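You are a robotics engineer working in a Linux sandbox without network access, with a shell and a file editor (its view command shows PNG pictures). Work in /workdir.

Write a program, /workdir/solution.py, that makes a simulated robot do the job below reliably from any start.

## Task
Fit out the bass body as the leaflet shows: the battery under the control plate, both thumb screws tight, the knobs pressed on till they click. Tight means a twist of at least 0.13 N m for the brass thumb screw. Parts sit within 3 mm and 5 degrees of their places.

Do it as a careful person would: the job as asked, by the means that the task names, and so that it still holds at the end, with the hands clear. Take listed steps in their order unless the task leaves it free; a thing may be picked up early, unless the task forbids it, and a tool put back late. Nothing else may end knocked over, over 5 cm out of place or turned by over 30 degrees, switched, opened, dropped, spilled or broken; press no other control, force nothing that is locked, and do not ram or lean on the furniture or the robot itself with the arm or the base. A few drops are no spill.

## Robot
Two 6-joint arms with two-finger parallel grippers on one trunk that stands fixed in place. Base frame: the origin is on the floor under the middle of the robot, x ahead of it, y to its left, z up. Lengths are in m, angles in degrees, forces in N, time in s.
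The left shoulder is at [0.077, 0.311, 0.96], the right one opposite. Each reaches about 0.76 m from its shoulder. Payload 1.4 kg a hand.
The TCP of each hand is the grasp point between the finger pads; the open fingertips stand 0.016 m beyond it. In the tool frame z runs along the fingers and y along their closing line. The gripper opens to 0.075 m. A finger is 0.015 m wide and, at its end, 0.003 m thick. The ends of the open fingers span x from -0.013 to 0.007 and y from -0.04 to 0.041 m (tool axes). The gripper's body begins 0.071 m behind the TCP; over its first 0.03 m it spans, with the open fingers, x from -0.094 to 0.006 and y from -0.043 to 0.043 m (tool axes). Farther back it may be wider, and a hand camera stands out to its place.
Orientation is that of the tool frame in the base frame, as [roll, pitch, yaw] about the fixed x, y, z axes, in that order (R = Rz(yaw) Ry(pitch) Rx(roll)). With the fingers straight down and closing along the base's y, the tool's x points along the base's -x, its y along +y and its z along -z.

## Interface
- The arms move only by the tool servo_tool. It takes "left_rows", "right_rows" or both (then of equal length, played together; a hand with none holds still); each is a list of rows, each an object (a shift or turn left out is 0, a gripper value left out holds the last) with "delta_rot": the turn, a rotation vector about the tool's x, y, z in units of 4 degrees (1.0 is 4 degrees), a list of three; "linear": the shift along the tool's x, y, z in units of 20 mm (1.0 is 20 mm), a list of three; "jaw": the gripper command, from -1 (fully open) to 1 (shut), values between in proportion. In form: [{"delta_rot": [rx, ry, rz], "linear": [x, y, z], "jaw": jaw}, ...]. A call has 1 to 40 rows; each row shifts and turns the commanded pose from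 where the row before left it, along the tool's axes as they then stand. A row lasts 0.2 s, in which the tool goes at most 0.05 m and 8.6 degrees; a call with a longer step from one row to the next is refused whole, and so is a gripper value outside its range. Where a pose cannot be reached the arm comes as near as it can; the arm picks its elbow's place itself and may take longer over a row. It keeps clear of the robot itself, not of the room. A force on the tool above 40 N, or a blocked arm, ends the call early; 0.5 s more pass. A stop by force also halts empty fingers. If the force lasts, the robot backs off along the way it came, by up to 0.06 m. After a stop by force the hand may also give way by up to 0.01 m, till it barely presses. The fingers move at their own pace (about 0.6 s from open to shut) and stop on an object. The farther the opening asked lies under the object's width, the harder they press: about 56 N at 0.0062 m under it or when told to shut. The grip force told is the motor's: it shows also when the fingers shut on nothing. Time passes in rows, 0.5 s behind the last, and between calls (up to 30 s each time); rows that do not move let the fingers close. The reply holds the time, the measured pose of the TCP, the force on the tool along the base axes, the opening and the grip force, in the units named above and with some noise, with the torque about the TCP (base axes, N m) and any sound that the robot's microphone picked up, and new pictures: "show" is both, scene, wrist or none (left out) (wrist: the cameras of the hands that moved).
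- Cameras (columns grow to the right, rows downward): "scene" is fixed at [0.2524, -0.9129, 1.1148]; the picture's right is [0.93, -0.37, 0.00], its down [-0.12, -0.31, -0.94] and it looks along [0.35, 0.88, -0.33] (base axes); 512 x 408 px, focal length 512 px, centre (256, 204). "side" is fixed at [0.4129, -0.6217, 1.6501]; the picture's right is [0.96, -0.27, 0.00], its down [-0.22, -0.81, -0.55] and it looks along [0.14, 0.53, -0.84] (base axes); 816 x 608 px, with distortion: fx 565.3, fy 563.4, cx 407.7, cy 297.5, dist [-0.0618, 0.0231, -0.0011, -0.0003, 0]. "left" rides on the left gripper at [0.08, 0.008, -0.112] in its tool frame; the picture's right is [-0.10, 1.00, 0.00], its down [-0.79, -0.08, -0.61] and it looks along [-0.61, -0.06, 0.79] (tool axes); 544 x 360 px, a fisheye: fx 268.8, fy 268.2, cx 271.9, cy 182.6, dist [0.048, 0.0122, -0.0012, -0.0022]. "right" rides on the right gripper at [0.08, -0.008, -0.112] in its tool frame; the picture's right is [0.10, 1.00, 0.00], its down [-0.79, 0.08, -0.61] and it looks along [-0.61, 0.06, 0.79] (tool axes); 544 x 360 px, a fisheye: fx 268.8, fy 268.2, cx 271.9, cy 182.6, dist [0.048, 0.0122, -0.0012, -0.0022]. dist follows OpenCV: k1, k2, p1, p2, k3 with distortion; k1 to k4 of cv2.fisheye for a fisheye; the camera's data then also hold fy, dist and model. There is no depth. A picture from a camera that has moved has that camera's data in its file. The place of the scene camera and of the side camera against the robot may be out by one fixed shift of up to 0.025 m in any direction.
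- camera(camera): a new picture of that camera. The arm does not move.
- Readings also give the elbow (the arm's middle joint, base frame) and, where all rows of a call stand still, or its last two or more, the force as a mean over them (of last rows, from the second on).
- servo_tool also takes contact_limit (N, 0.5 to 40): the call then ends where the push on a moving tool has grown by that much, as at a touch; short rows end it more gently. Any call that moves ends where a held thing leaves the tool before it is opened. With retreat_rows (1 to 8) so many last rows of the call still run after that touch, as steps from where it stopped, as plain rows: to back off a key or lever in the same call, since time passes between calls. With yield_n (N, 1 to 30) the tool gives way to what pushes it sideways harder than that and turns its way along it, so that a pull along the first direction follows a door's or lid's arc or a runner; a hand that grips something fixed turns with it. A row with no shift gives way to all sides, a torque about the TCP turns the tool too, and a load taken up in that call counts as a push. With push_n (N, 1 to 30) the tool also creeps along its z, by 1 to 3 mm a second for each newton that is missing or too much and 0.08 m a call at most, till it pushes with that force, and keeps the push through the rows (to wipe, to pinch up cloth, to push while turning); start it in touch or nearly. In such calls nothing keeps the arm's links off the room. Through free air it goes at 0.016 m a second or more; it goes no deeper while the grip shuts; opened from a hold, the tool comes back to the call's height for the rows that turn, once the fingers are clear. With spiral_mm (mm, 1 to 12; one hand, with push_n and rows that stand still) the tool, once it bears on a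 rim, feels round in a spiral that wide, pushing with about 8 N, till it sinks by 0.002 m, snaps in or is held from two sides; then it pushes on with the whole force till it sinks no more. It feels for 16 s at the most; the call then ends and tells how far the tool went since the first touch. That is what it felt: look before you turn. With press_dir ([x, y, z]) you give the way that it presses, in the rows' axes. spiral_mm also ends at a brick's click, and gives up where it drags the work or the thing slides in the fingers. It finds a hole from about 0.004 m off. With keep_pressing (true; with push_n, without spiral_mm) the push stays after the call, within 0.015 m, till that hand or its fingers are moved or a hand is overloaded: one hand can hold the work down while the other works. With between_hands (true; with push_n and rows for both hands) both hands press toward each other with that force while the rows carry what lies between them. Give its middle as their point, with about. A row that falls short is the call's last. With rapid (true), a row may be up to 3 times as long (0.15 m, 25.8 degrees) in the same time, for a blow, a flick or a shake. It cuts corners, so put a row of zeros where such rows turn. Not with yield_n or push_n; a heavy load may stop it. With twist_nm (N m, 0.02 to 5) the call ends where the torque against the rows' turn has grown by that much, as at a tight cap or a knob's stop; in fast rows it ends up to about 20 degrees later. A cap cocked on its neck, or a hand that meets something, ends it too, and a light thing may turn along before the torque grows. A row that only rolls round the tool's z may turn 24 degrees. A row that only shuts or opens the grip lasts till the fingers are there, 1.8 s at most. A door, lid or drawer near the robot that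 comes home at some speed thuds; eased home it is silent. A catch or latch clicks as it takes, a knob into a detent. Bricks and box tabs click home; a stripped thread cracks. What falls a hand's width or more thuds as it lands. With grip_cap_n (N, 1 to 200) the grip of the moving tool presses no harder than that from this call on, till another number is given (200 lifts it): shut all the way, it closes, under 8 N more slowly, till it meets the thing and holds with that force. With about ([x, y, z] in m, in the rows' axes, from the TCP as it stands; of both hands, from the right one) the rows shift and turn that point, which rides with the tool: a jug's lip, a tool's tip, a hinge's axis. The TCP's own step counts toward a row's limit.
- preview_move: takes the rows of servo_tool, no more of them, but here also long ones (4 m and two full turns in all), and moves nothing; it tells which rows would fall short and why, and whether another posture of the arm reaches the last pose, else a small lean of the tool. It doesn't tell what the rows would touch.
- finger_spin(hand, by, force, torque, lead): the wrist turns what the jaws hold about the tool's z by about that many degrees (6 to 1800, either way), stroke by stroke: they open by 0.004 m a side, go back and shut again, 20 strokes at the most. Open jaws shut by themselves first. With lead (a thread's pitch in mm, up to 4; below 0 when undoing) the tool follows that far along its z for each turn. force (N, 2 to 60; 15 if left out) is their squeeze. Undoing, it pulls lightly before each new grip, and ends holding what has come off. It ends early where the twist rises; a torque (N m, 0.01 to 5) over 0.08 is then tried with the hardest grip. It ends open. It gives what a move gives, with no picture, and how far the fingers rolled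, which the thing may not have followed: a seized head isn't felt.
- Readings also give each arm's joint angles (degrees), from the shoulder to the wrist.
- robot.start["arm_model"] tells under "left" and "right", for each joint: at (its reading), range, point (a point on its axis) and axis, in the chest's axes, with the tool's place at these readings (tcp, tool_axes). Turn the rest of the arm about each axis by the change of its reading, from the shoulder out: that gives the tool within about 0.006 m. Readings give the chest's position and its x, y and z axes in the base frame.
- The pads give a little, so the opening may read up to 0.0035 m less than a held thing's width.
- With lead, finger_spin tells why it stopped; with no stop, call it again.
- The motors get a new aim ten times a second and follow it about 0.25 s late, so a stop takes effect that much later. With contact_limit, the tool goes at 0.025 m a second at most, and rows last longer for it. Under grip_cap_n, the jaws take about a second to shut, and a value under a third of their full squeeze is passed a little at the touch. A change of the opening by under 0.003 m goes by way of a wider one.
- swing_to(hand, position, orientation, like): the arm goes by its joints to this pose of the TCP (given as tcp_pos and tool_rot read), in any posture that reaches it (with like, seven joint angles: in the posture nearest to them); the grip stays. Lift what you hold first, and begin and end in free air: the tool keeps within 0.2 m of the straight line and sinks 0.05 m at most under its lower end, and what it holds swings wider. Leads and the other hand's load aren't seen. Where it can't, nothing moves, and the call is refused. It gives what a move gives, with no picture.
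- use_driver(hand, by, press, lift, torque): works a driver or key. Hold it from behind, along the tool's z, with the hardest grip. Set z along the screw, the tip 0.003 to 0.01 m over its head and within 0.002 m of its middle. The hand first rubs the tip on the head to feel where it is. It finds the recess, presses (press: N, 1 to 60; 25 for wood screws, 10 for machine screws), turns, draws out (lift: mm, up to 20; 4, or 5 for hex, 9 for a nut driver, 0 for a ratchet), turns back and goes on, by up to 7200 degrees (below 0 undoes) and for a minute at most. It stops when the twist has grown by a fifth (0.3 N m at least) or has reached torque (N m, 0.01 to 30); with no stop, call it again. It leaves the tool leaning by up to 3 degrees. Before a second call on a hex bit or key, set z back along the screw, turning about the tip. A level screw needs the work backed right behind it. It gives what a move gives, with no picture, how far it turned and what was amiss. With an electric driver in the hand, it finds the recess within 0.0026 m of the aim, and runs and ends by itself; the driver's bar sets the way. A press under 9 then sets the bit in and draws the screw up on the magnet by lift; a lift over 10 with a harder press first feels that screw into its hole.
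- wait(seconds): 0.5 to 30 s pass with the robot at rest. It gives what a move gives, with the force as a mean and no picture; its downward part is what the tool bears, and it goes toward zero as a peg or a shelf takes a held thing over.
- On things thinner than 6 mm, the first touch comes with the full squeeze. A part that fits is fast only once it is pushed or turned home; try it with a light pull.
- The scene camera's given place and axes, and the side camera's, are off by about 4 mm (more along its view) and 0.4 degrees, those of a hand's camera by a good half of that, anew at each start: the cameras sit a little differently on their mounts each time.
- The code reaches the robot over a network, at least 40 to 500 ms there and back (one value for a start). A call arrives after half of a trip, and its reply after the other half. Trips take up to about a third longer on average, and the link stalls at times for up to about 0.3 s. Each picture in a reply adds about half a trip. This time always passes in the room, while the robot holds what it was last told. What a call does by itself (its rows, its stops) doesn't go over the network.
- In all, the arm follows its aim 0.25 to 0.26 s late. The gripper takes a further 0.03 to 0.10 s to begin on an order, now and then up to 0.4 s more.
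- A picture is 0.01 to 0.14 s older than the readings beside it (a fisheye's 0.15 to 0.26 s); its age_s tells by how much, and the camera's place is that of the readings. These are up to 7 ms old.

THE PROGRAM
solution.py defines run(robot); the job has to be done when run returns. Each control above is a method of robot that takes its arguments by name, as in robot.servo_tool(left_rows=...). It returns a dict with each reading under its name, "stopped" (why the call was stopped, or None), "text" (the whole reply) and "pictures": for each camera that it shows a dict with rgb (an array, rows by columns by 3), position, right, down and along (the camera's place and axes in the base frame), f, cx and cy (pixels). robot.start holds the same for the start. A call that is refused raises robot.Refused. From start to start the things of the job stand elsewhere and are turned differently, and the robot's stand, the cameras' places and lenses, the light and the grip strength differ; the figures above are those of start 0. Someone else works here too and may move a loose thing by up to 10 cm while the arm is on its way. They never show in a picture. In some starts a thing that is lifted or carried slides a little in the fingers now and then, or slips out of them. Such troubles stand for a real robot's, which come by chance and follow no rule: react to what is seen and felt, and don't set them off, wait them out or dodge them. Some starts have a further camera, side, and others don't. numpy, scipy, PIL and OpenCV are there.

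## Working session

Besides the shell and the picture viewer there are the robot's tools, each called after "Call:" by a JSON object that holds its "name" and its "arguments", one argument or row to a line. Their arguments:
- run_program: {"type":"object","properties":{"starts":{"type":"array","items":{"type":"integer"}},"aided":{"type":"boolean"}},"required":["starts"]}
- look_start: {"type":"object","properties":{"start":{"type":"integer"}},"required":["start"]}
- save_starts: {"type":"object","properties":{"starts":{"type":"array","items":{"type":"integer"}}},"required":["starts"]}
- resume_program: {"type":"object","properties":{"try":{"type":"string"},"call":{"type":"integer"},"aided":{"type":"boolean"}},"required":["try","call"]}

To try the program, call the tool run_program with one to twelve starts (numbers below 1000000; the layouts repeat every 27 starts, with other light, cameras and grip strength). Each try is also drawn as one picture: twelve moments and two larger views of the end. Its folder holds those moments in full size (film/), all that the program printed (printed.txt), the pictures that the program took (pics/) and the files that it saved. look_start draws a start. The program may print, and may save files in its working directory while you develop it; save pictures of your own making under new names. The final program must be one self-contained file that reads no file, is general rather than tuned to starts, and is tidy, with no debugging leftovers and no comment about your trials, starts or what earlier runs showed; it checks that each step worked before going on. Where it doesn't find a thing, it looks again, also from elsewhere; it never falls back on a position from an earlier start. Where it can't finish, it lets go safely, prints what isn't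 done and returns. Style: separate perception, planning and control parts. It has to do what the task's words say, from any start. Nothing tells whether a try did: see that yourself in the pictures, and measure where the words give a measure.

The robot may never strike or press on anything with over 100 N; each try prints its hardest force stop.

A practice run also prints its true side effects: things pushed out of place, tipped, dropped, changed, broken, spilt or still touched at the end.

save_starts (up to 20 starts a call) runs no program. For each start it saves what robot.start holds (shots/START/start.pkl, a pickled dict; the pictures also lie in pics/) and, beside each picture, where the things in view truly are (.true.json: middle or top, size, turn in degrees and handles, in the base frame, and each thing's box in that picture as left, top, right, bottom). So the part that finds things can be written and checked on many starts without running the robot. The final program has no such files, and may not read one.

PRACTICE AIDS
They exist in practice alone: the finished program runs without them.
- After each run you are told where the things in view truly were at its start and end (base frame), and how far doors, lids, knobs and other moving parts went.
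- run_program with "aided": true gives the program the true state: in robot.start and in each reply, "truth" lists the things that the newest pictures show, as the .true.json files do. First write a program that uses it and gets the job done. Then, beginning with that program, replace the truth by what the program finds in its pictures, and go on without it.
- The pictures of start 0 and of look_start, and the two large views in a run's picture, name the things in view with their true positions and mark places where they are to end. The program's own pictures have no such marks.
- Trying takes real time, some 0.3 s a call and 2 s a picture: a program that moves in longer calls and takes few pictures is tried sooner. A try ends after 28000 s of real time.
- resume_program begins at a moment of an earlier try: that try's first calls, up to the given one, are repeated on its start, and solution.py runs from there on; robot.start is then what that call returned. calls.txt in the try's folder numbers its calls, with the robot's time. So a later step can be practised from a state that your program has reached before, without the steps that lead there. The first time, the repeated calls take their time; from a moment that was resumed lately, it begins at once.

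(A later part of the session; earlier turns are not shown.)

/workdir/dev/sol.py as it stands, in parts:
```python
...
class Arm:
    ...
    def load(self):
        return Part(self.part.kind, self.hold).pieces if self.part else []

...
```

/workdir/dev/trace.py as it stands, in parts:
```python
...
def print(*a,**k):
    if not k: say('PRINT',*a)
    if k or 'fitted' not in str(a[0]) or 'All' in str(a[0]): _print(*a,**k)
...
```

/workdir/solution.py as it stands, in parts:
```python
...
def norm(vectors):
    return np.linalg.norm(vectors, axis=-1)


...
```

Call:
{"name": "run_program", "arguments": {
  "starts": [270,272,273,274,275,276,279,280,284,285,286,288],
  "aided": false
}}

```text
start 270: the program ran to its end; ended at 2302 s after 1230 calls; force stops 0; side effects: none; picture: runs/026_start270/film.png
truly, at the start (base frame, m): sunburst bass body middle [0.603, 0.045, 0.749], turned 0.0 degrees; long black pickup middle [0.639, 0.312, 0.737], turned -1.0 degrees; short cream pickup middle [0.505, 0.364, 0.737], turned 141.0 degrees; short cream pickup middle [0.362, 0.333, 0.732], turned -152.0 degrees; brass saddle middle [0.369, 0.455, 0.727], turned 95.0 degrees; brass saddle middle [0.551, 0.486, 0.728], turned -134.0 degrees; brass saddle middle [0.482, 0.273, 0.732], turned 81.0 degrees; brass saddle middle [0.723, 0.317, 0.727], turned 153.0 degrees; rosewood thumb rest middle [0.403, -0.41, 0.728], turned 74.0 degrees; blue block battery middle [0.558, -0.255, 0.733], turned 96.0 degrees; control plate middle [0.663, -0.247, 0.742], turned -90.0 degrees; brass thumb screw middle [0.453, -0.137, 0.73], turned -180.0 degrees; brass thumb screw middle [0.762, -0.271, 0.73], turned -43.0 degrees; black control knob middle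 [0.34, -0.201, 0.729], turned 42.0 degrees; black control knob middle [0.603, -0.252, 0.734], turned -154.0 degrees; black control knob middle [0.454, -0.414, 0.729], turned -4.0 degrees
truly, at the end (base frame, m): sunburst bass body middle [0.603, 0.046, 0.749], turned 0.0 degrees; long black pickup middle [0.485, 0.05, 0.762], turned 180.0 degrees; short cream pickup middle [0.61, 0.028, 0.762], turned 180.0 degrees; short cream pickup middle [0.577, 0.07, 0.762], turned -180.0 degrees; brass saddle middle [0.419, 0.078, 0.772], turned 0.0 degrees; brass saddle middle [0.419, 0.04, 0.772], turned 0.0 degrees; brass saddle middle [0.419, 0.06, 0.772], turned 0.0 degrees; brass saddle middle [0.419, 0.022, 0.772], turned 179.0 degrees; rosewood thumb rest middle [0.547, 0.135, 0.77], turned 0.0 degrees; blue block battery middle [0.461, -0.034, 0.736], turned 0.0 degrees; control plate middle [0.462, -0.034, 0.765], turned 1.0 degrees; brass thumb screw middle [0.388, -0.033, 0.766], turned 40.0 degrees; brass thumb screw middle [0.536, -0.034, 0.766], turned -140.0 degrees; black control knob middle [0.424, -0.034, 0.776], turned 47.0 degrees; black control knob middle [0.5, -0.033, 0.776], turned -21.0 degrees; black control knob middle [0.462, -0.034, 0.776], turned -116.0 degrees
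saddle: fitted
saddle: fitted
saddle: it doesn't go into its seat
saddle: fitted
saddle: fitted
cream pickup: fitted
cream pickup: fitted
long pickup: fitted
thumb rest: fitted
battery: it isn't where it was seen
battery: fitted
control plate: fitted
thumb screw: fitted
thumb screw: fitted
knob: fitted
knob: fitted
knob: fitted
All parts are fitted.

start 272: the program ran to its end; ended at 1852 s after 1054 calls; force stops 0; side effects: none; picture: runs/026_start272/film.png
truly, at the start (base frame, m): sunburst bass body middle [0.453, -0.004, 0.749], turned 0.0 degrees; long black pickup middle [0.258, 0.401, 0.732], turned 51.0 degrees; short cream pickup middle [0.206, 0.283, 0.732], turned -155.0 degrees; short cream pickup middle [0.401, 0.383, 0.732], turned 73.0 degrees; brass saddle middle [0.465, 0.453, 0.728], turned -74.0 degrees; brass saddle middle [0.358, 0.304, 0.732], turned 120.0 degrees; brass saddle middle [0.664, 0.298, 0.727], turned -68.0 degrees; brass saddle middle [0.3, 0.268, 0.732], turned -94.0 degrees; rosewood thumb rest middle [0.459, -0.454, 0.728], turned -127.0 degrees; blue block battery middle [0.399, -0.276, 0.733], turned -170.0 degrees; control plate middle [0.502, -0.299, 0.742], turned 83.0 degrees; brass thumb screw middle [0.302, -0.474, 0.73], turned 120.0 degrees; brass thumb screw middle [0.615, -0.219, 0.73], turned -132.0 degrees; black control knob middle [0.341, -0.216, 0.734], turned 78.0 degrees; black control knob middle [0.233, -0.443, 0.729], turned 65.0 degrees; black control knob middle [0.394, -0.363, 0.734], turned 79.0 degrees
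truly, at the end (base frame, m): sunburst bass body middle [0.453, -0.005, 0.749], turned 0.0 degrees; long black pickup middle [0.335, -0.001, 0.762], turned 0.0 degrees; short cream pickup middle [0.426, 0.021, 0.762], turned 0.0 degrees; short cream pickup middle [0.459, -0.022, 0.762], turned 0.0 degrees; brass saddle middle [0.269, -0.01, 0.772], turned -180.0 degrees; brass saddle middle [0.269, 0.01, 0.772], turned 0.0 degrees; brass saddle middle [0.269, -0.028, 0.772], turned 180.0 degrees; brass saddle middle [0.269, 0.028, 0.772], turned -180.0 degrees; rosewood thumb rest middle [0.397, 0.085, 0.77], turned -180.0 degrees; blue block battery middle [0.311, -0.085, 0.736], turned -1.0 degrees; control plate middle [0.312, -0.085, 0.765], turned 0.0 degrees; brass thumb screw middle [0.238, -0.084, 0.766], turned 42.0 degrees; brass thumb screw middle [0.386, -0.084, 0.766], turned 131.0 degrees; black control knob middle [0.312, -0.085, 0.776], turned 67.0 degrees; black control knob middle [0.274, -0.085, 0.776], turned 25.0 degrees; black control knob middle [0.35, -0.085, 0.776], turned 24.0 degrees
saddle: fitted
saddle: fitted
saddle: fitted
saddle: fitted
cream pickup: fitted
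cream pickup: fitted
long pickup: fitted
thumb rest: fitted
battery: fitted
control plate: fitted
thumb screw: fitted
thumb screw: fitted
knob: fitted
knob: fitted
knob: fitted
All parts are fitted.

start 273: the program ran to its end; ended at 1975 s after 1045 calls; force stops 0; side effects: none; picture: runs/026_start273/film.png
truly, at the start (base frame, m): sunburst bass body middle [0.456, 0.038, 0.749], turned -1.0 degrees; long black pickup middle [0.503, 0.329, 0.737], turned 0.0 degrees; short cream pickup middle [0.407, 0.47, 0.732], turned -11.0 degrees; short cream pickup middle [0.203, 0.278, 0.732], turned -149.0 degrees; brass saddle middle [0.213, 0.371, 0.727], turned 84.0 degrees; brass saddle middle [0.549, 0.343, 0.727], turned -168.0 degrees; brass saddle middle [0.588, 0.382, 0.727], turned -61.0 degrees; brass saddle middle [0.218, 0.428, 0.727], turned -19.0 degrees; rosewood thumb rest middle [0.252, -0.368, 0.728], turned 176.0 degrees; blue block battery middle [0.405, -0.224, 0.733], turned 140.0 degrees; control plate middle [0.513, -0.247, 0.742], turned -90.0 degrees; brass thumb screw middle [0.59, -0.277, 0.73], turned 87.0 degrees; brass thumb screw middle [0.564, -0.205, 0.73], turned -67.0 degrees; black control knob middle [0.206, -0.253, 0.729], turned -93.0 degrees; black control knob middle [0.371, -0.166, 0.734], turned -163.0 degrees; black control knob middle [0.326, -0.216, 0.734], turned 28.0 degrees
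truly, at the end (base frame, m): sunburst bass body middle [0.455, 0.037, 0.749], turned -1.0 degrees; long black pickup middle [0.337, 0.042, 0.762], turned 179.0 degrees; short cream pickup middle [0.461, 0.021, 0.762], turned -1.0 degrees; short cream pickup middle [0.429, 0.063, 0.762], turned 179.0 degrees; brass saddle middle [0.271, 0.072, 0.772], turned 179.0 degrees; brass saddle middle [0.271, 0.035, 0.772], turned 179.0 degrees; brass saddle middle [0.271, 0.015, 0.772], turned 179.0 degrees; brass saddle middle [0.272, 0.053, 0.772], turned 0.0 degrees; rosewood thumb rest middle [0.4, 0.127, 0.77], turned -1.0 degrees; blue block battery middle [0.312, -0.041, 0.736], turned -1.0 degrees; control plate middle [0.313, -0.042, 0.765], turned 180.0 degrees; brass thumb screw middle [0.387, -0.042, 0.766], turned -94.0 degrees; brass thumb screw middle [0.239, -0.04, 0.766], turned -10.0 degrees; black control knob middle [0.275, -0.041, 0.776], turned -155.0 degrees; black control knob middle [0.351, -0.042, 0.776], turned -84.0 degrees; black control knob middle [0.313, -0.042, 0.776], turned 29.0 degrees
saddle: fitted
saddle: fitted
saddle: fitted
saddle: fitted
cream pickup: fitted
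cream pickup: fitted
long pickup: fitted
thumb rest: fitted
battery: fitted
control plate: fitted
thumb screw: fitted
thumb screw: fitted
knob: fitted
knob: fitted
knob: fitted
All parts are fitted.

start 274: the program ran to its end; ended at 2565 s after 1350 calls; force stops 0; side effects: none; picture: runs/026_start274/film.png
truly, at the start (base frame, m): sunburst bass body middle [0.507, -0.057, 0.749], turned 177.0 degrees; long black pickup middle [0.553, 0.229, 0.737], turned 0.0 degrees; short cream pickup middle [0.242, 0.207, 0.732], turned 178.0 degrees; short cream pickup middle [0.264, 0.303, 0.732], turned -96.0 degrees; brass saddle middle [0.36, 0.161, 0.732], turned -76.0 degrees; brass saddle middle [0.338, 0.347, 0.727], turned 96.0 degrees; brass saddle middle [0.629, 0.253, 0.727], turned 68.0 degrees; brass saddle middle [0.435, 0.381, 0.727], turned 55.0 degrees; rosewood thumb rest middle [0.241, -0.361, 0.728], turned -78.0 degrees; blue block battery middle [0.37, -0.471, 0.728], turned 67.0 degrees; control plate middle [0.515, -0.399, 0.741], turned 22.0 degrees; brass thumb screw middle [0.479, -0.515, 0.73], turned -87.0 degrees; brass thumb screw middle [0.366, -0.382, 0.735], turned -54.0 degrees; black control knob middle [0.614, -0.311, 0.729], turned -145.0 degrees; black control knob middle [0.633, -0.263, 0.729], turned -96.0 degrees; black control knob middle [0.435, -0.281, 0.734], turned 127.0 degrees
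truly, at the end (base frame, m): sunburst bass body middle [0.504, -0.043, 0.749], turned 180.0 degrees; long black pickup middle [0.622, -0.049, 0.762], turned 0.0 degrees; short cream pickup middle [0.529, -0.068, 0.762], turned 180.0 degrees; short cream pickup middle [0.497, -0.027, 0.762], turned 180.0 degrees; brass saddle middle [0.688, -0.039, 0.772], turned 0.0 degrees; brass saddle middle [0.688, -0.021, 0.772], turned 0.0 degrees; brass saddle middle [0.687, -0.077, 0.772], turned 180.0 degrees; brass saddle middle [0.688, -0.058, 0.772], turned 0.0 degrees; rosewood thumb rest middle [0.559, -0.132, 0.77], turned 0.0 degrees; blue block battery middle [0.645, 0.036, 0.736], turned 180.0 degrees; control plate middle [0.647, 0.036, 0.765], turned 179.0 degrees; brass thumb screw middle [0.72, 0.035, 0.766], turned -111.0 degrees; brass thumb screw middle [0.572, 0.036, 0.766], turned 16.0 degrees; black control knob middle [0.609, 0.037, 0.776], turned -21.0 degrees; black control knob middle [0.685, 0.036, 0.776], turned 35.0 degrees; black control knob middle [0.647, 0.036, 0.776], turned -176.0 degrees
saddle: fitted
saddle: fitted
saddle: fitted
saddle: stopped in row 4 (left hand): the held thing left the tool; the commanded pose is now the measured one
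saddle: fitted
cream pickup: fitted
cream pickup: fitted
long pickup: it is no longer where it was
long pickup: it isn't where it was seen
long pickup: fitted
thumb rest: fitted
battery: fitted
control plate: stopped in row 8 (right hand): the held thing left the tool; the commanded pose is now the measured one
control plate: fitted
thumb screw: fitted
thumb screw: fitted
knob: fitted
knob: it doesn't go into its seat
knob: it isn't where it was seen
knob: fitted
knob: fitted
All parts are fitted.

start 275: the program ran to its end; ended at 2397 s after 1240 calls; force stops 0; side effects: none; picture: runs/026_start275/film.png
truly, at the start (base frame, m): sunburst bass body middle [0.503, -0.006, 0.749], turned -3.0 degrees; long black pickup middle [0.256, 0.268, 0.732], turned 93.0 degrees; short cream pickup middle [0.421, 0.3, 0.737], turned 112.0 degrees; short cream pickup middle [0.705, 0.22, 0.732], turned -31.0 degrees; brass saddle middle [0.649, 0.244, 0.727], turned 103.0 degrees; brass saddle middle [0.55, 0.404, 0.727], turned 128.0 degrees; brass saddle middle [0.409, 0.218, 0.732], turned 100.0 degrees; brass saddle middle [0.273, 0.225, 0.727], turned -29.0 degrees; rosewood thumb rest middle [0.64, -0.328, 0.728], turned 143.0 degrees; blue block battery middle [0.371, -0.238, 0.733], turned 127.0 degrees; control plate middle [0.563, -0.297, 0.742], turned -90.0 degrees; brass thumb screw middle [0.516, -0.465, 0.73], turned -63.0 degrees; brass thumb screw middle [0.491, -0.383, 0.735], turned 173.0 degrees; black control knob middle [0.24, -0.276, 0.729], turned -166.0 degrees; black control knob middle [0.36, -0.402, 0.729], turned -147.0 degrees; black control knob middle [0.34, -0.299, 0.734], turned -5.0 degrees
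truly, at the end (base frame, m): sunburst bass body middle [0.503, -0.006, 0.749], turned -3.0 degrees; long black pickup middle [0.386, 0.003, 0.762], turned -2.0 degrees; short cream pickup middle [0.478, 0.02, 0.762], turned 177.0 degrees; short cream pickup middle [0.508, -0.024, 0.762], turned 177.0 degrees; brass saddle middle [0.319, -0.022, 0.772], turned -3.0 degrees; brass saddle middle [0.319, -0.002, 0.772], turned -3.0 degrees; brass saddle middle [0.32, 0.017, 0.772], turned 177.0 degrees; brass saddle middle [0.321, 0.035, 0.772], turned -3.0 degrees; rosewood thumb rest middle [0.451, 0.085, 0.77], turned 178.0 degrees; blue block battery middle [0.358, -0.08, 0.736], turned -3.0 degrees; control plate middle [0.358, -0.079, 0.765], turned 177.0 degrees; brass thumb screw middle [0.433, -0.083, 0.766], turned -44.0 degrees; brass thumb screw middle [0.285, -0.076, 0.766], turned 112.0 degrees; black control knob middle [0.32, -0.077, 0.776], turned -120.0 degrees; black control knob middle [0.396, -0.081, 0.776], turned 70.0 degrees; black control knob middle [0.358, -0.079, 0.776], turned 72.0 degrees
saddle: fitted
saddle: it doesn't go into its seat
saddle: fitted
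saddle: fitted
saddle: fitted
cream pickup: fitted
cream pickup: it doesn't go into its seat
cream pickup: fitted
long pickup: the body isn't where it was
long pickup: fitted
thumb rest: fitted
battery: fitted
control plate: fitted
thumb screw: fitted
thumb screw: fitted
knob: fitted
knob: fitted
knob: fitted
All parts are fitted.

start 276: the program ran to its end; ended at 1811 s after 1000 calls; force stops 0; side effects: none; picture: runs/026_start276/film.png
truly, at the start (base frame, m): sunburst bass body middle [0.559, 0.056, 0.749], turned -1.0 degrees; long black pickup middle [0.659, 0.304, 0.732], turned -31.0 degrees; short cream pickup middle [0.587, 0.499, 0.732], turned 102.0 degrees; short cream pickup middle [0.446, 0.382, 0.737], turned 58.0 degrees; brass saddle middle [0.379, 0.343, 0.732], turned 66.0 degrees; brass saddle middle [0.302, 0.289, 0.727], turned -142.0 degrees; brass saddle middle [0.452, 0.303, 0.732], turned -162.0 degrees; brass saddle middle [0.46, 0.263, 0.732], turned 99.0 degrees; rosewood thumb rest middle [0.376, -0.22, 0.733], turned -84.0 degrees; blue block battery middle [0.59, -0.394, 0.728], turned 122.0 degrees; control plate middle [0.613, -0.247, 0.742], turned -90.0 degrees; brass thumb screw middle [0.533, -0.361, 0.73], turned 48.0 degrees; brass thumb screw middle [0.544, -0.114, 0.73], turned 109.0 degrees; black control knob middle [0.691, -0.325, 0.729], turned -159.0 degrees; black control knob middle [0.44, -0.375, 0.729], turned -8.0 degrees; black control knob middle [0.312, -0.249, 0.729], turned -141.0 degrees
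truly, at the end (base frame, m): sunburst bass body middle [0.557, 0.055, 0.749], turned -1.0 degrees; long black pickup middle [0.44, 0.063, 0.762], turned 179.0 degrees; short cream pickup middle [0.563, 0.039, 0.762], turned -2.0 degrees; short cream pickup middle [0.533, 0.081, 0.762], turned -1.0 degrees; brass saddle middle [0.374, 0.074, 0.772], turned -1.0 degrees; brass saddle middle [0.374, 0.093, 0.772], turned 179.0 degrees; brass saddle middle [0.374, 0.054, 0.772], turned 179.0 degrees; brass saddle middle [0.373, 0.036, 0.772], turned -1.0 degrees; rosewood thumb rest middle [0.504, 0.146, 0.77], turned -2.0 degrees; blue block battery middle [0.414, -0.021, 0.736], turned -1.0 degrees; control plate middle [0.414, -0.021, 0.765], turned -2.0 degrees; brass thumb screw middle [0.34, -0.019, 0.766], turned -114.0 degrees; brass thumb screw middle [0.488, -0.023, 0.766], turned -14.0 degrees; black control knob middle [0.452, -0.022, 0.776], turned -158.0 degrees; black control knob middle [0.414, -0.021, 0.776], turned -7.0 degrees; black control knob middle [0.376, -0.019, 0.776], turned -141.0 degrees
saddle: fitted
saddle: fitted
saddle: fitted
saddle: fitted
cream pickup: fitted
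cream pickup: fitted
long pickup: fitted
thumb rest: fitted
battery: fitted
control plate: fitted
thumb screw: fitted
thumb screw: fitted
knob: fitted
knob: fitted
knob: fitted
All parts are fitted.

start 279: the program ran to its end; ended at 2095 s after 970 calls; force stops 0; side effects: none; picture: runs/026_start279/film.png
truly, at the start (base frame, m): sunburst bass body middle [0.511, -0.058, 0.749], turned -3.0 degrees; long black pickup middle [0.51, 0.195, 0.737], turned 0.0 degrees; short cream pickup middle [0.66, 0.222, 0.732], turned -111.0 degrees; short cream pickup middle [0.255, 0.241, 0.732], turned 44.0 degrees; brass saddle middle [0.42, 0.249, 0.732], turned -3.0 degrees; brass saddle middle [0.3, 0.327, 0.727], turned 104.0 degrees; brass saddle middle [0.24, 0.166, 0.727], turned -86.0 degrees; brass saddle middle [0.363, 0.367, 0.727], turned 9.0 degrees; rosewood thumb rest middle [0.628, -0.336, 0.728], turned 62.0 degrees; blue block battery middle [0.483, -0.302, 0.733], turned -90.0 degrees; control plate middle [0.563, -0.347, 0.742], turned -90.0 degrees; brass thumb screw middle [0.238, -0.302, 0.73], turned -101.0 degrees; brass thumb screw middle [0.302, -0.465, 0.73], turned -165.0 degrees; black control knob middle [0.274, -0.259, 0.729], turned 91.0 degrees; black control knob middle [0.464, -0.42, 0.734], turned 66.0 degrees; black control knob middle [0.372, -0.507, 0.729], turned 82.0 degrees
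truly, at the end (base frame, m): sunburst bass body middle [0.511, -0.058, 0.749], turned -3.0 degrees; long black pickup middle [0.393, -0.048, 0.762], turned -3.0 degrees; short cream pickup middle [0.517, -0.074, 0.762], turned 177.0 degrees; short cream pickup middle [0.486, -0.032, 0.762], turned -3.0 degrees; brass saddle middle [0.326, -0.073, 0.772], turned 177.0 degrees; brass saddle middle [0.328, -0.035, 0.772], turned -3.0 degrees; brass saddle middle [0.329, -0.016, 0.772], turned -3.0 degrees; brass saddle middle [0.327, -0.054, 0.772], turned -3.0 degrees; rosewood thumb rest middle [0.459, 0.034, 0.77], turned -3.0 degrees; blue block battery middle [0.366, -0.13, 0.736], turned -3.0 degrees; control plate middle [0.366, -0.13, 0.765], turned -3.0 degrees; brass thumb screw middle [0.293, -0.127, 0.766], turned 59.0 degrees; brass thumb screw middle [0.44, -0.134, 0.766], turned -44.0 degrees; black control knob middle [0.328, -0.129, 0.776], turned 87.0 degrees; black control knob middle [0.404, -0.132, 0.776], turned -29.0 degrees; black control knob middle [0.366, -0.13, 0.776], turned 80.0 degrees
saddle: fitted
saddle: it isn't where it was seen
saddle: fitted
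saddle: fitted
saddle: fitted
cream pickup: fitted
cream pickup: fitted
long pickup: fitted
thumb rest: fitted
battery: fitted
control plate: fitted
thumb screw: fitted
thumb screw: fitted
knob: fitted
knob: fitted
knob: fitted
All parts are fitted.

start 280: the program ran to its end; ended at 2105 s after 1196 calls; force stops 0; side effects: none; picture: runs/026_start280/film.png
truly, at the start (base frame, m): sunburst bass body middle [0.512, -0.012, 0.749], turned 0.0 degrees; long black pickup middle [0.631, 0.287, 0.732], turned 93.0 degrees; short cream pickup middle [0.469, 0.426, 0.732], turned -117.0 degrees; short cream pickup middle [0.5, 0.269, 0.737], turned 158.0 degrees; brass saddle middle [0.676, 0.193, 0.727], turned -71.0 degrees; brass saddle middle [0.252, 0.336, 0.727], turned 144.0 degrees; brass saddle middle [0.401, 0.232, 0.732], turned -14.0 degrees; brass saddle middle [0.252, 0.285, 0.727], turned -13.0 degrees; rosewood thumb rest middle [0.511, -0.319, 0.733], turned 75.0 degrees; blue block battery middle [0.249, -0.217, 0.728], turned -18.0 degrees; control plate middle [0.514, -0.247, 0.741], turned 1.0 degrees; brass thumb screw middle [0.376, -0.308, 0.735], turned -31.0 degrees; brass thumb screw middle [0.64, -0.243, 0.73], turned 3.0 degrees; black control knob middle [0.259, -0.266, 0.729], turned 21.0 degrees; black control knob middle [0.353, -0.481, 0.729], turned -118.0 degrees; black control knob middle [0.248, -0.351, 0.729], turned -107.0 degrees
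truly, at the end (base frame, m): sunburst bass body middle [0.512, -0.012, 0.749], turned -1.0 degrees; long black pickup middle [0.394, -0.007, 0.762], turned 0.0 degrees; short cream pickup middle [0.486, 0.014, 0.762], turned 179.0 degrees; short cream pickup middle [0.518, -0.028, 0.762], turned 179.0 degrees; brass saddle middle [0.327, -0.035, 0.772], turned -180.0 degrees; brass saddle middle [0.328, 0.003, 0.772], turned 179.0 degrees; brass saddle middle [0.328, -0.015, 0.772], turned 0.0 degrees; brass saddle middle [0.328, 0.023, 0.772], turned 179.0 degrees; rosewood thumb rest middle [0.456, 0.078, 0.77], turned 0.0 degrees; blue block battery middle [0.369, -0.091, 0.736], turned -2.0 degrees; control plate middle [0.37, -0.09, 0.765], turned -1.0 degrees; brass thumb screw middle [0.296, -0.089, 0.766], turned 24.0 degrees; brass thumb screw middle [0.444, -0.091, 0.766], turned -47.0 degrees; black control knob middle [0.37, -0.09, 0.776], turned 97.0 degrees; black control knob middle [0.408, -0.09, 0.776], turned -118.0 degrees; black control knob middle [0.332, -0.089, 0.776], turned -19.0 degrees
saddle: fitted
saddle: fitted
saddle: fitted
saddle: fitted
cream pickup: fitted
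cream pickup: fitted
long pickup: it doesn't go into its seat
long pickup: fitted
thumb rest: fitted
battery: fitted
control plate: fitted
thumb screw: it doesn't go into its seat
thumb screw: fitted
thumb screw: fitted
knob: fitted
knob: fitted
knob: fitted
All parts are fitted.

start 284: the program ran to its end; ended at 2170 s after 1003 calls; force stops 0; side effects: none; picture: runs/026_start284/film.png
truly, at the start (base frame, m): sunburst bass body middle [0.553, -0.104, 0.749], turned 0.0 degrees; long black pickup middle [0.7, 0.131, 0.732], turned 22.0 degrees; short cream pickup middle [0.304, 0.158, 0.732], turned -77.0 degrees; short cream pickup middle [0.588, 0.145, 0.737], turned 144.0 degrees; brass saddle middle [0.297, 0.094, 0.727], turned 162.0 degrees; brass saddle middle [0.501, 0.165, 0.732], turned -37.0 degrees; brass saddle middle [0.485, 0.321, 0.727], turned -154.0 degrees; brass saddle middle [0.298, 0.215, 0.727], turned -22.0 degrees; rosewood thumb rest middle [0.67, -0.478, 0.728], turned -77.0 degrees; blue block battery middle [0.523, -0.461, 0.733], turned 177.0 degrees; control plate middle [0.531, -0.351, 0.741], turned 29.0 degrees; brass thumb screw middle [0.298, -0.416, 0.73], turned 179.0 degrees; brass thumb screw middle [0.334, -0.295, 0.73], turned 126.0 degrees; black control knob middle [0.474, -0.471, 0.734], turned 92.0 degrees; black control knob middle [0.374, -0.365, 0.734], turned -118.0 degrees; black control knob middle [0.366, -0.53, 0.729], turned 68.0 degrees
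truly, at the end (base frame, m): sunburst bass body middle [0.553, -0.104, 0.749], turned 0.0 degrees; long black pickup middle [0.434, -0.099, 0.762], turned 0.0 degrees; short cream pickup middle [0.526, -0.079, 0.762], turned -180.0 degrees; short cream pickup middle [0.56, -0.121, 0.762], turned -180.0 degrees; brass saddle middle [0.369, -0.091, 0.772], turned 180.0 degrees; brass saddle middle [0.369, -0.128, 0.772], turned 180.0 degrees; brass saddle middle [0.369, -0.11, 0.772], turned -180.0 degrees; brass saddle middle [0.369, -0.072, 0.772], turned 0.0 degrees; rosewood thumb rest middle [0.497, -0.015, 0.77], turned 0.0 degrees; blue block battery middle [0.412, -0.184, 0.736], turned -1.0 degrees; control plate middle [0.412, -0.183, 0.765], turned 0.0 degrees; brass thumb screw middle [0.486, -0.184, 0.766], turned 72.0 degrees; brass thumb screw middle [0.338, -0.184, 0.766], turned 5.0 degrees; black control knob middle [0.45, -0.183, 0.776], turned -80.0 degrees; black control knob middle [0.374, -0.183, 0.776], turned 64.0 degrees; black control knob middle [0.412, -0.183, 0.776], turned -77.0 degrees
saddle: fitted
saddle: fitted
saddle: fitted
saddle: fitted
cream pickup: fitted
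cream pickup: fitted
long pickup: fitted
thumb rest: fitted
battery: fitted
control plate: fitted
thumb screw: fitted
thumb screw: fitted
knob: it isn't where it was seen
knob: fitted
knob: fitted
knob: fitted
All parts are fitted.

start 285: the program ran to its end; ended at 1892 s after 1047 calls; force stops 0; side effects: none; picture: runs/026_start285/film.png
truly, at the start (base frame, m): sunburst bass body middle [0.553, -0.065, 0.749], turned 0.0 degrees; long black pickup middle [0.737, 0.17, 0.732], turned -56.0 degrees; short cream pickup middle [0.301, 0.21, 0.732], turned -98.0 degrees; short cream pickup middle [0.554, 0.186, 0.737], turned 149.0 degrees; brass saddle middle [0.67, 0.272, 0.727], turned 110.0 degrees; brass saddle middle [0.495, 0.383, 0.727], turned -15.0 degrees; brass saddle middle [0.453, 0.359, 0.727], turned 92.0 degrees; brass saddle middle [0.499, 0.188, 0.732], turned 42.0 degrees; rosewood thumb rest middle [0.497, -0.396, 0.733], turned 98.0 degrees; blue block battery middle [0.548, -0.408, 0.733], turned 103.0 degrees; control plate middle [0.613, -0.347, 0.742], turned -90.0 degrees; brass thumb screw middle [0.687, -0.366, 0.73], turned -137.0 degrees; brass thumb screw middle [0.328, -0.28, 0.73], turned 89.0 degrees; black control knob middle [0.718, -0.268, 0.729], turned 4.0 degrees; black control knob middle [0.675, -0.48, 0.729], turned 4.0 degrees; black control knob middle [0.553, -0.278, 0.734], turned 68.0 degrees
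truly, at the end (base frame, m): sunburst bass body middle [0.553, -0.065, 0.749], turned 0.0 degrees; long black pickup middle [0.435, -0.059, 0.762], turned 180.0 degrees; short cream pickup middle [0.526, -0.04, 0.762], turned 180.0 degrees; short cream pickup middle [0.559, -0.081, 0.762], turned 180.0 degrees; brass saddle middle [0.369, -0.088, 0.772], turned 0.0 degrees; brass saddle middle [0.369, -0.05, 0.772], turned 180.0 degrees; brass saddle middle [0.369, -0.031, 0.772], turned 0.0 degrees; brass saddle middle [0.369, -0.069, 0.772], turned 0.0 degrees; rosewood thumb rest middle [0.497, 0.024, 0.77], turned 180.0 degrees; blue block battery middle [0.41, -0.144, 0.736], turned -1.0 degrees; control plate middle [0.411, -0.144, 0.765], turned 0.0 degrees; brass thumb screw middle [0.485, -0.144, 0.766], turned 154.0 degrees; brass thumb screw middle [0.337, -0.143, 0.766], turned 121.0 degrees; black control knob middle [0.449, -0.144, 0.776], turned 93.0 degrees; black control knob middle [0.411, -0.144, 0.776], turned 124.0 degrees; black control knob middle [0.373, -0.144, 0.776], turned -73.0 degrees
saddle: fitted
saddle: fitted
saddle: fitted
saddle: fitted
cream pickup: fitted
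cream pickup: fitted
long pickup: fitted
thumb rest: fitted
battery: fitted
control plate: fitted
thumb screw: fitted
thumb screw: the arm fell short of a pose
thumb screw: fitted
knob: fitted
knob: fitted
knob: fitted
All parts are fitted.

start 286: the program ran to its end; ended at 1762 s after 973 calls; force stops 0; side effects: none; picture: runs/026_start286/film.png
truly, at the start (base frame, m): sunburst bass body middle [0.513, 0.001, 0.749], turned 0.0 degrees; long black pickup middle [0.553, 0.279, 0.737], turned 0.0 degrees; short cream pickup middle [0.4, 0.317, 0.737], turned -115.0 degrees; short cream pickup middle [0.493, 0.319, 0.737], turned 62.0 degrees; brass saddle middle [0.647, 0.2, 0.727], turned -148.0 degrees; brass saddle middle [0.45, 0.442, 0.728], turned 166.0 degrees; brass saddle middle [0.344, 0.345, 0.732], turned 24.0 degrees; brass saddle middle [0.399, 0.427, 0.727], turned -109.0 degrees; rosewood thumb rest middle [0.37, -0.493, 0.728], turned -10.0 degrees; blue block battery middle [0.498, -0.44, 0.728], turned 5.0 degrees; control plate middle [0.568, -0.272, 0.742], turned -88.0 degrees; brass thumb screw middle [0.367, -0.168, 0.73], turned -169.0 degrees; brass thumb screw middle [0.237, -0.213, 0.73], turned -42.0 degrees; black control knob middle [0.504, -0.282, 0.734], turned -36.0 degrees; black control knob middle [0.441, -0.251, 0.734], turned 146.0 degrees; black control knob middle [0.326, -0.436, 0.729], turned 45.0 degrees
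truly, at the end (base frame, m): sunburst bass body middle [0.513, 0.001, 0.749], turned 0.0 degrees; long black pickup middle [0.395, 0.004, 0.762], turned -180.0 degrees; short cream pickup middle [0.487, 0.026, 0.762], turned 180.0 degrees; short cream pickup middle [0.519, -0.016, 0.762], turned 0.0 degrees; brass saddle middle [0.328, -0.024, 0.772], turned 180.0 degrees; brass saddle middle [0.328, -0.006, 0.772], turned 0.0 degrees; brass saddle middle [0.328, 0.032, 0.772], turned 0.0 degrees; brass saddle middle [0.328, 0.014, 0.772], turned -180.0 degrees; rosewood thumb rest middle [0.456, 0.089, 0.77], turned 0.0 degrees; blue block battery middle [0.372, -0.079, 0.736], turned 1.0 degrees; control plate middle [0.372, -0.08, 0.765], turned -180.0 degrees; brass thumb screw middle [0.446, -0.079, 0.766], turned -134.0 degrees; brass thumb screw middle [0.298, -0.08, 0.766], turned 177.0 degrees; black control knob middle [0.41, -0.079, 0.776], turned -37.0 degrees; black control knob middle [0.372, -0.08, 0.776], turned 148.0 degrees; black control knob middle [0.334, -0.08, 0.776], turned 46.0 degrees
saddle: it doesn't sit in its seat
saddle: fitted
saddle: fitted
saddle: fitted
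saddle: fitted
cream pickup: fitted
cream pickup: fitted
long pickup: fitted
thumb rest: fitted
battery: fitted
control plate: fitted
thumb screw: fitted
thumb screw: fitted
knob: fitted
knob: fitted
knob: fitted
All parts are fitted.

start 288: the program ran to its end; ended at 2487 s after 1262 calls; force stops 0; side effects: none; picture: runs/026_start288/film.png
truly, at the start (base frame, m): sunburst bass body middle [0.605, -0.048, 0.749], turned -2.0 degrees; long black pickup middle [0.653, 0.229, 0.737], turned 0.0 degrees; short cream pickup middle [0.566, 0.241, 0.737], turned 167.0 degrees; short cream pickup middle [0.508, 0.253, 0.737], turned -7.0 degrees; brass saddle middle [0.732, 0.287, 0.727], turned -71.0 degrees; brass saddle middle [0.361, 0.36, 0.727], turned 141.0 degrees; brass saddle middle [0.376, 0.192, 0.727], turned -24.0 degrees; brass saddle middle [0.778, 0.153, 0.727], turned -177.0 degrees; rosewood thumb rest middle [0.35, -0.339, 0.728], turned -137.0 degrees; blue block battery middle [0.565, -0.382, 0.733], turned 180.0 degrees; control plate middle [0.656, -0.376, 0.742], turned 101.0 degrees; brass thumb screw middle [0.477, -0.472, 0.73], turned -125.0 degrees; brass thumb screw middle [0.783, -0.262, 0.73], turned 116.0 degrees; black control knob middle [0.411, -0.478, 0.729], turned -111.0 degrees; black control knob middle [0.557, -0.296, 0.734], turned 141.0 degrees; black control knob middle [0.493, -0.428, 0.734], turned 156.0 degrees
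truly, at the end (base frame, m): sunburst bass body middle [0.604, -0.048, 0.749], turned -2.0 degrees; long black pickup middle [0.486, -0.04, 0.762], turned 178.0 degrees; short cream pickup middle [0.611, -0.065, 0.762], turned 178.0 degrees; short cream pickup middle [0.579, -0.023, 0.762], turned -2.0 degrees; brass saddle middle [0.42, -0.048, 0.772], turned 178.0 degrees; brass saddle middle [0.421, -0.01, 0.772], turned -3.0 degrees; brass saddle middle [0.421, -0.029, 0.772], turned -2.0 degrees; brass saddle middle [0.419, -0.067, 0.772], turned 178.0 degrees; rosewood thumb rest middle [0.551, 0.043, 0.77], turned 179.0 degrees; blue block battery middle [0.46, -0.123, 0.736], turned -2.0 degrees; control plate middle [0.46, -0.123, 0.765], turned 178.0 degrees; brass thumb screw middle [0.535, -0.126, 0.766], turned -141.0 degrees; brass thumb screw middle [0.387, -0.121, 0.766], turned 89.0 degrees; black control knob middle [0.422, -0.122, 0.776], turned -111.0 degrees; black control knob middle [0.498, -0.125, 0.776], turned 156.0 degrees; black control knob middle [0.46, -0.123, 0.776], turned 64.0 degrees
saddle: it isn't where it was seen
saddle: fitted
saddle: fitted
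saddle: the fingers didn't get down beside it
saddle: fitted
saddle: fitted
cream pickup: fitted
cream pickup: fitted
long pickup: fitted
thumb rest: fitted
battery: fitted
control plate: fitted
thumb screw: the fingers didn't get hold of it
thumb screw: it isn't where it was seen
thumb screw: fitted
thumb screw: it isn't where it was seen
thumb screw: fitted
knob: fitted
knob: fitted
knob: fitted
All parts are fitted.
```

```bash
cd /workdir; ls runs/026_start285 runs/026_start285/film | head -40; tail -3 runs/026_start285/calls.txt | cut -c1-400; grep -c . runs/026_start285/calls.txt; grep -n -i "snap\|crack\|thud" runs/026_start*/calls.txt | cut -c1-200 | head
```

```text
runs/026_start285:
calls.txt
film
film.png
pics
printed.txt
solution.py

runs/026_start285/film:
00_0s.png
01_58s.png
02_108s.png
03_174s.png
04_286s.png
05_441s.png
06_674s.png
07_844s.png
08_1038s.png
09_1283s.png
10_1583s.png
11_1892s.png
1045 1883.2 s servo_tool
1046 1884.8 s servo_tool
1047 1891.8 s servo_tool
1047
```

View /workdir/runs/026_start274/film.png

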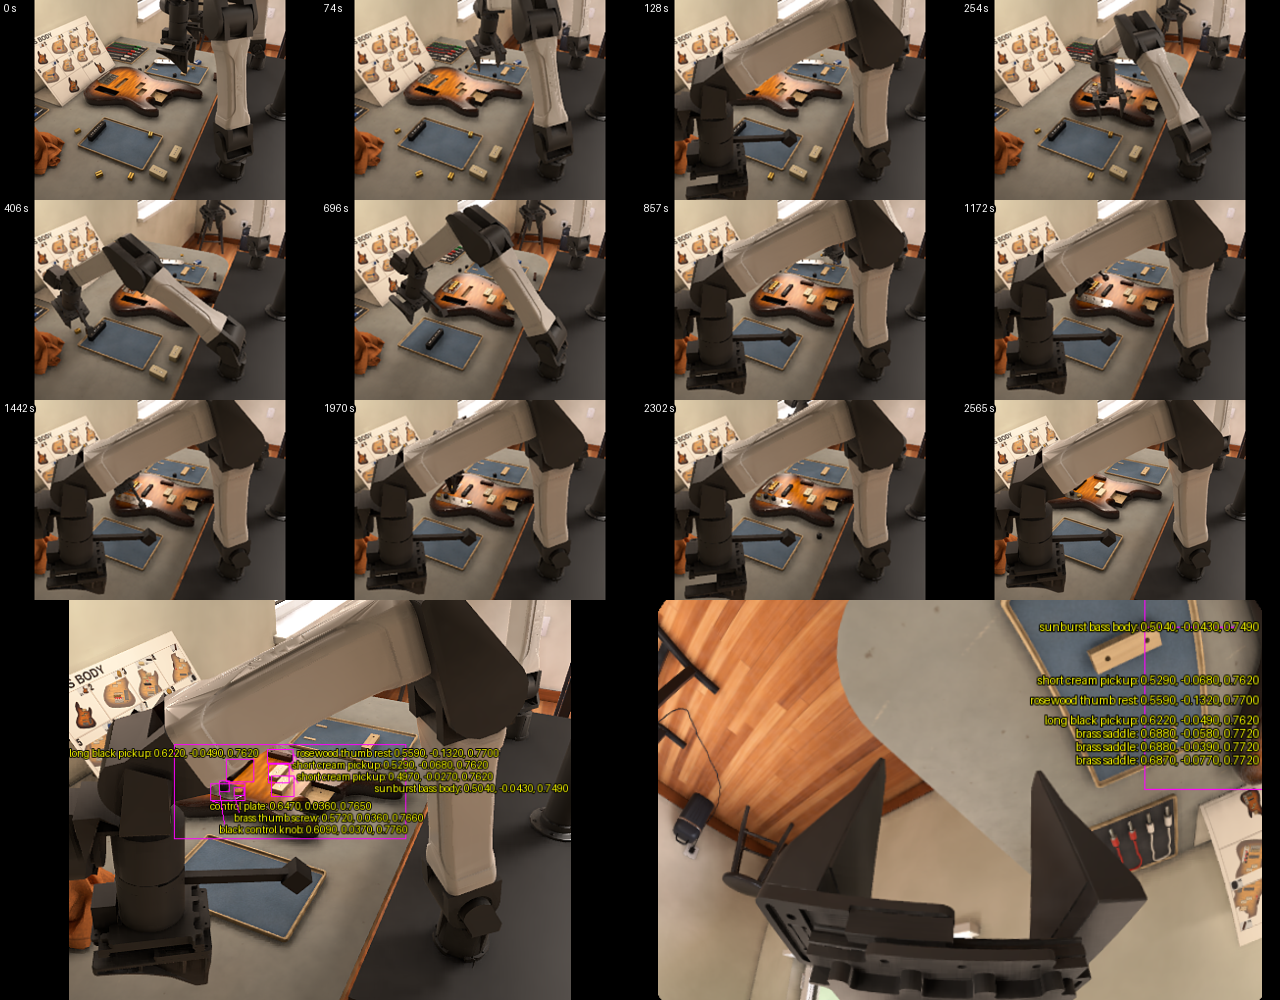

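```bash
cd /workdir && cat > dev/end026.py <<'E'
import numpy as np
# body, long, cream x2, saddle x4, rest, battery, plate, screw x2, knob x3 : x y z yaw (mm, deg), copied from the reply
D={270:"603 46 749 0;485 50 762 180;610 28 762 180;577 70 762 -180;419 78 772 0;419 40 772 0;419 60 772 0;419 22 772 179;547 135 770 0;461 -34 736 0;462 -34 765 1;388 -33 766 0;536 -34 766 0;424 -34 776 0;500 -33 776 0;462 -34 776 0",
272:"453 -5 749 0;335 -1 762 0;426 21 762 0;459 -22 762 0;269 -10 772 -180;269 10 772 0;269 -28 772 180;269 28 772 -180;397 85 770 -180;311 -85 736 -1;312 -85 765 0;238 -84 766 0;386 -84 766 0;312 -85 776 0;274 -85 776 0;350 -85 776 0",
273:"455 37 749 -1;337 42 762 179;461 21 762 -1;429 63 762 179;271 72 772 179;271 35 772 179;271 15 772 179;272 53 772 0;400 127 770 -1;312 -41 736 -1;313 -42 765 180;387 -42 766 0;239 -40 766 0;275 -41 776 0;351 -42 776 0;313 -42 776 0",
274:"504 -43 749 180;622 -49 762 0;529 -68 762 180;497 -27 762 180;688 -39 772 0;688 -21 772 0;687 -77 772 180;688 -58 772 0;559 -132 770 0;645 36 736 180;647 36 765 179;720 35 766 0;572 36 766 0;609 37 776 0;685 36 776 0;647 36 776 0",
275:"503 -6 749 -3;386 3 762 -2;478 20 762 177;508 -24 762 177;319 -22 772 -3;319 -2 772 -3;320 17 772 177;321 35 772 -3;451 85 770 178;358 -80 736 -3;358 -79 765 177;433 -83 766 0;285 -76 766 0;320 -77 776 0;396 -81 776 0;358 -79 776 0",
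276:"557 55 749 -1;440 63 762 179;563 39 762 -2;533 81 762 -1;374 74 772 -1;374 93 772 179;374 54 772 179;373 36 772 -1;504 146 770 -2;414 -21 736 -1;414 -21 765 -2;340 -19 766 0;488 -23 766 0;452 -22 776 0;414 -21 776 0;376 -19 776 0",
279:"511 -58 749 -3;393 -48 762 -3;517 -74 762 177;486 -32 762 -3;326 -73 772 177;328 -35 772 -3;329 -16 772 -3;327 -54 772 -3;459 34 770 -3;366 -130 736 -3;366 -130 765 -3;293 -127 766 0;440 -134 766 0;328 -129 776 0;404 -132 776 0;366 -130 776 0",
280:"512 -12 749 -1;394 -7 762 0;486 14 762 179;518 -28 762 179;327 -35 772 -180;328 3 772 179;328 -15 772 0;328 23 772 179;456 78 770 0;369 -91 736 -2;370 -90 765 -1;296 -89 766 0;444 -91 766 0;370 -90 776 0;408 -90 776 0;332 -89 776 0",
284:"553 -104 749 0;434 -99 762 0;526 -79 762 -180;560 -121 762 -180;369 -91 772 180;369 -128 772 180;369 -110 772 -180;369 -72 772 0;497 -15 770 0;412 -184 736 -1;412 -183 765 0;486 -184 766 0;338 -184 766 0;450 -183 776 0;374 -183 776 0;412 -183 776 0",
285:"553 -65 749 0;435 -59 762 180;526 -40 762 180;559 -81 762 180;369 -88 772 0;369 -50 772 180;369 -31 772 0;369 -69 772 0;497 24 770 180;410 -144 736 -1;411 -144 765 0;485 -144 766 0;337 -143 766 0;449 -144 776 0;411 -144 776 0;373 -144 776 0",
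286:"513 1 749 0;395 4 762 -180;487 26 762 180;519 -16 762 0;328 -24 772 180;328 -6 772 0;328 32 772 0;328 14 772 -180;456 89 770 0;372 -79 736 1;372 -80 765 -180;446 -79 766 0;298 -80 766 0;410 -79 776 0;372 -80 776 0;334 -80 776 0",
288:"604 -48 749 -2;486 -40 762 178;611 -65 762 178;579 -23 762 -2;420 -48 772 178;421 -10 772 -3;421 -29 772 -2;419 -67 772 178;551 43 770 179;460 -123 736 -2;460 -123 765 178;535 -126 766 0;387 -121 766 0;422 -122 776 0;498 -125 776 0;460 -123 776 0"}
sad=[(-184,y,772) for y in(-23.5,-4.7,14.1,33)]; cr=[(6,-17,762),(-26,25,762)]
S=[[(-118,5,762)],cr,cr,sad,sad,sad,sad,[(-56,89,770)],[(-141.5,-80,736)],[(-141.5,-80,765)]]+[[(-141.5+s,-80,766) for s in(-74,74)]]*2+[[(-141.5+s,-80,776) for s in(-38,0,38)]]*3
per=[180]*8+[360,180]
for s,t in D.items():
    a=np.array([r.split() for r in t.split(';')],float); b=a[0]; c,n=np.cos(np.radians(b[3])),np.sin(np.radians(b[3]))
    p=np.c_[(a[1:,:2]-b[:2])@np.array([[c,-n],[n,c]]),a[1:,2]]
    d=[np.linalg.norm(np.array(q)-x,axis=1) for q,x in zip(S,p)]
    seats={tuple(q[int(e.argmin())]) for q,e in zip(S,d)}
    yaw=[abs((y-b[3]+k/2)%k-k/2) for y,k in zip(a[1:,3],per)]
    print(s,'seats filled',len(seats),'worst mm %.1f'%max(e.min() for e in d),'worst deg',max(yaw))
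E
python dev/end026.py; ls runs/026_start274/film; md5sum solution.py runs/026_start274/solution.py
```

```text
270 seats filled 15 worst mm 1.4 worst deg 1.0
272 seats filled 15 worst mm 1.4 worst deg 1.0
273 seats filled 15 worst mm 2.1 worst deg 1.0
274 seats filled 15 worst mm 2.1 worst deg 1.0
275 seats filled 15 worst mm 2.4 worst deg 1.0
276 seats filled 15 worst mm 2.9 worst deg 1.0
279 seats filled 15 worst mm 1.6 worst deg 0.0
280 seats filled 15 worst mm 2.8 worst deg 1.0
284 seats filled 15 worst mm 1.3 worst deg 1.0
285 seats filled 15 worst mm 2.1 worst deg 1.0
286 seats filled 15 worst mm 2.5 worst deg 1.0
288 seats filled 15 worst mm 2.0 worst deg 1.0
00_0s.png
01_74s.png
02_128s.png
03_254s.png
04_406s.png
05_696s.png
06_857s.png
07_1172s.png
08_1442s.png
09_1970s.png
10_2302s.png
11_2565s.png
761a68bdd9a1f3a92323425f450ad9f3  solution.py
761a68bdd9a1f3a92323425f450ad9f3  runs/026_start274/solution.py
```

View /workdir/runs/026_start274/film/10_2302s.png

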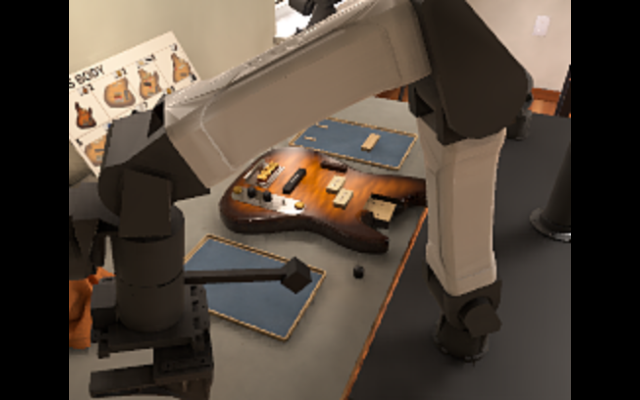

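```bash
cd /workdir && python - <<'E'
import re
src=open('dev/end026.py').read().split("for s,t in D")[0]; exec(src)
for s,t in D.items():
    a=np.array([r.split() for r in t.split(';')],float); b=a[0]; best=[]
    for dy in np.linspace(-.5,.5,11):
        c,n=np.cos(np.radians(b[3]+dy)),np.sin(np.radians(b[3]+dy))
        p=np.c_[(a[1:,:2]-b[:2])@np.array([[c,-n],[n,c]]),a[1:,2]]
        d=np.array([np.linalg.norm(np.array(q)-x,axis=1).min() for q,x in zip(S,p)]); best.append(((d**2).sum(),d.max()))
    print(s,'%.1f'%min(best)[1],end='; ')
E
echo; cd runs/026_start274; ls pics | wc -l; ls pics | tail -4; cat pics/$(ls pics | grep json | tail -1) | head -c 700; echo; awk '$2>1950 && $2<2420' calls.txt | sed -n '1p;$p'
```

```text
270 1.4; 272 1.4; 273 1.2; 274 1.5; 275 1.5; 276 1.5; 279 1.5; 280 1.6; 284 1.4; 285 1.2; 286 1.5; 288 1.5; 
314
869_right.json
869_right.png
881_right.json
881_right.png
{"position": [0.4844, -0.0096, 0.9259], "right": [-0.537, -0.8417, -0.0562], "down": [-0.6812, 0.3934, 0.6175], "along": [-0.4976, 0.3699, -0.7847], "f": 268.8, "cx": 271.9, "cy": 182.6, "fy": 268.2, "dist": [0.048, 0.0122, -0.0012, -0.0022], "model": "fisheye", "age_s": 0.244}
1055 1952.3 s servo_tool
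1275 2413.2 s servo_tool
```

```bash
cd /workdir && cat > dev/sheet.py <<'E'
import sys,glob,os,json,cv2,numpy as np
d=sys.argv[1]; lo,hi=int(sys.argv[2]),int(sys.argv[3]); step=int(sys.argv[4]) if len(sys.argv)>4 else 1
W=int(os.environ.get('W',272)); cols=int(os.environ.get('C',5))
fs=sorted(glob.glob(d+'/pics/*.png'),key=lambda f:int(os.path.basename(f).split('_')[0]))
fs=[f for f in fs if lo<=int(os.path.basename(f).split('_')[0])<=hi][::step]
ims=[]
for f in fs:
    im=cv2.resize(cv2.imread(f),(W,W*360//544),interpolation=cv2.INTER_AREA); j=json.load(open(f[:-3]+'json'))
    cv2.putText(im,os.path.basename(f)[:-4]+' %.2f %.2f %.2f'%tuple(j['position']),(2,12),0,.4,(0,255,255),1); ims.append(im)
while len(ims)%cols: ims.append(0*ims[0])
cv2.imwrite('/workdir/v/a.png',np.vstack([np.hstack(ims[i:i+cols]) for i in range(0,len(ims),cols)])); print(len(fs))
E
python dev/sheet.py runs/026_start274 1050 1280
```

```text
21
```

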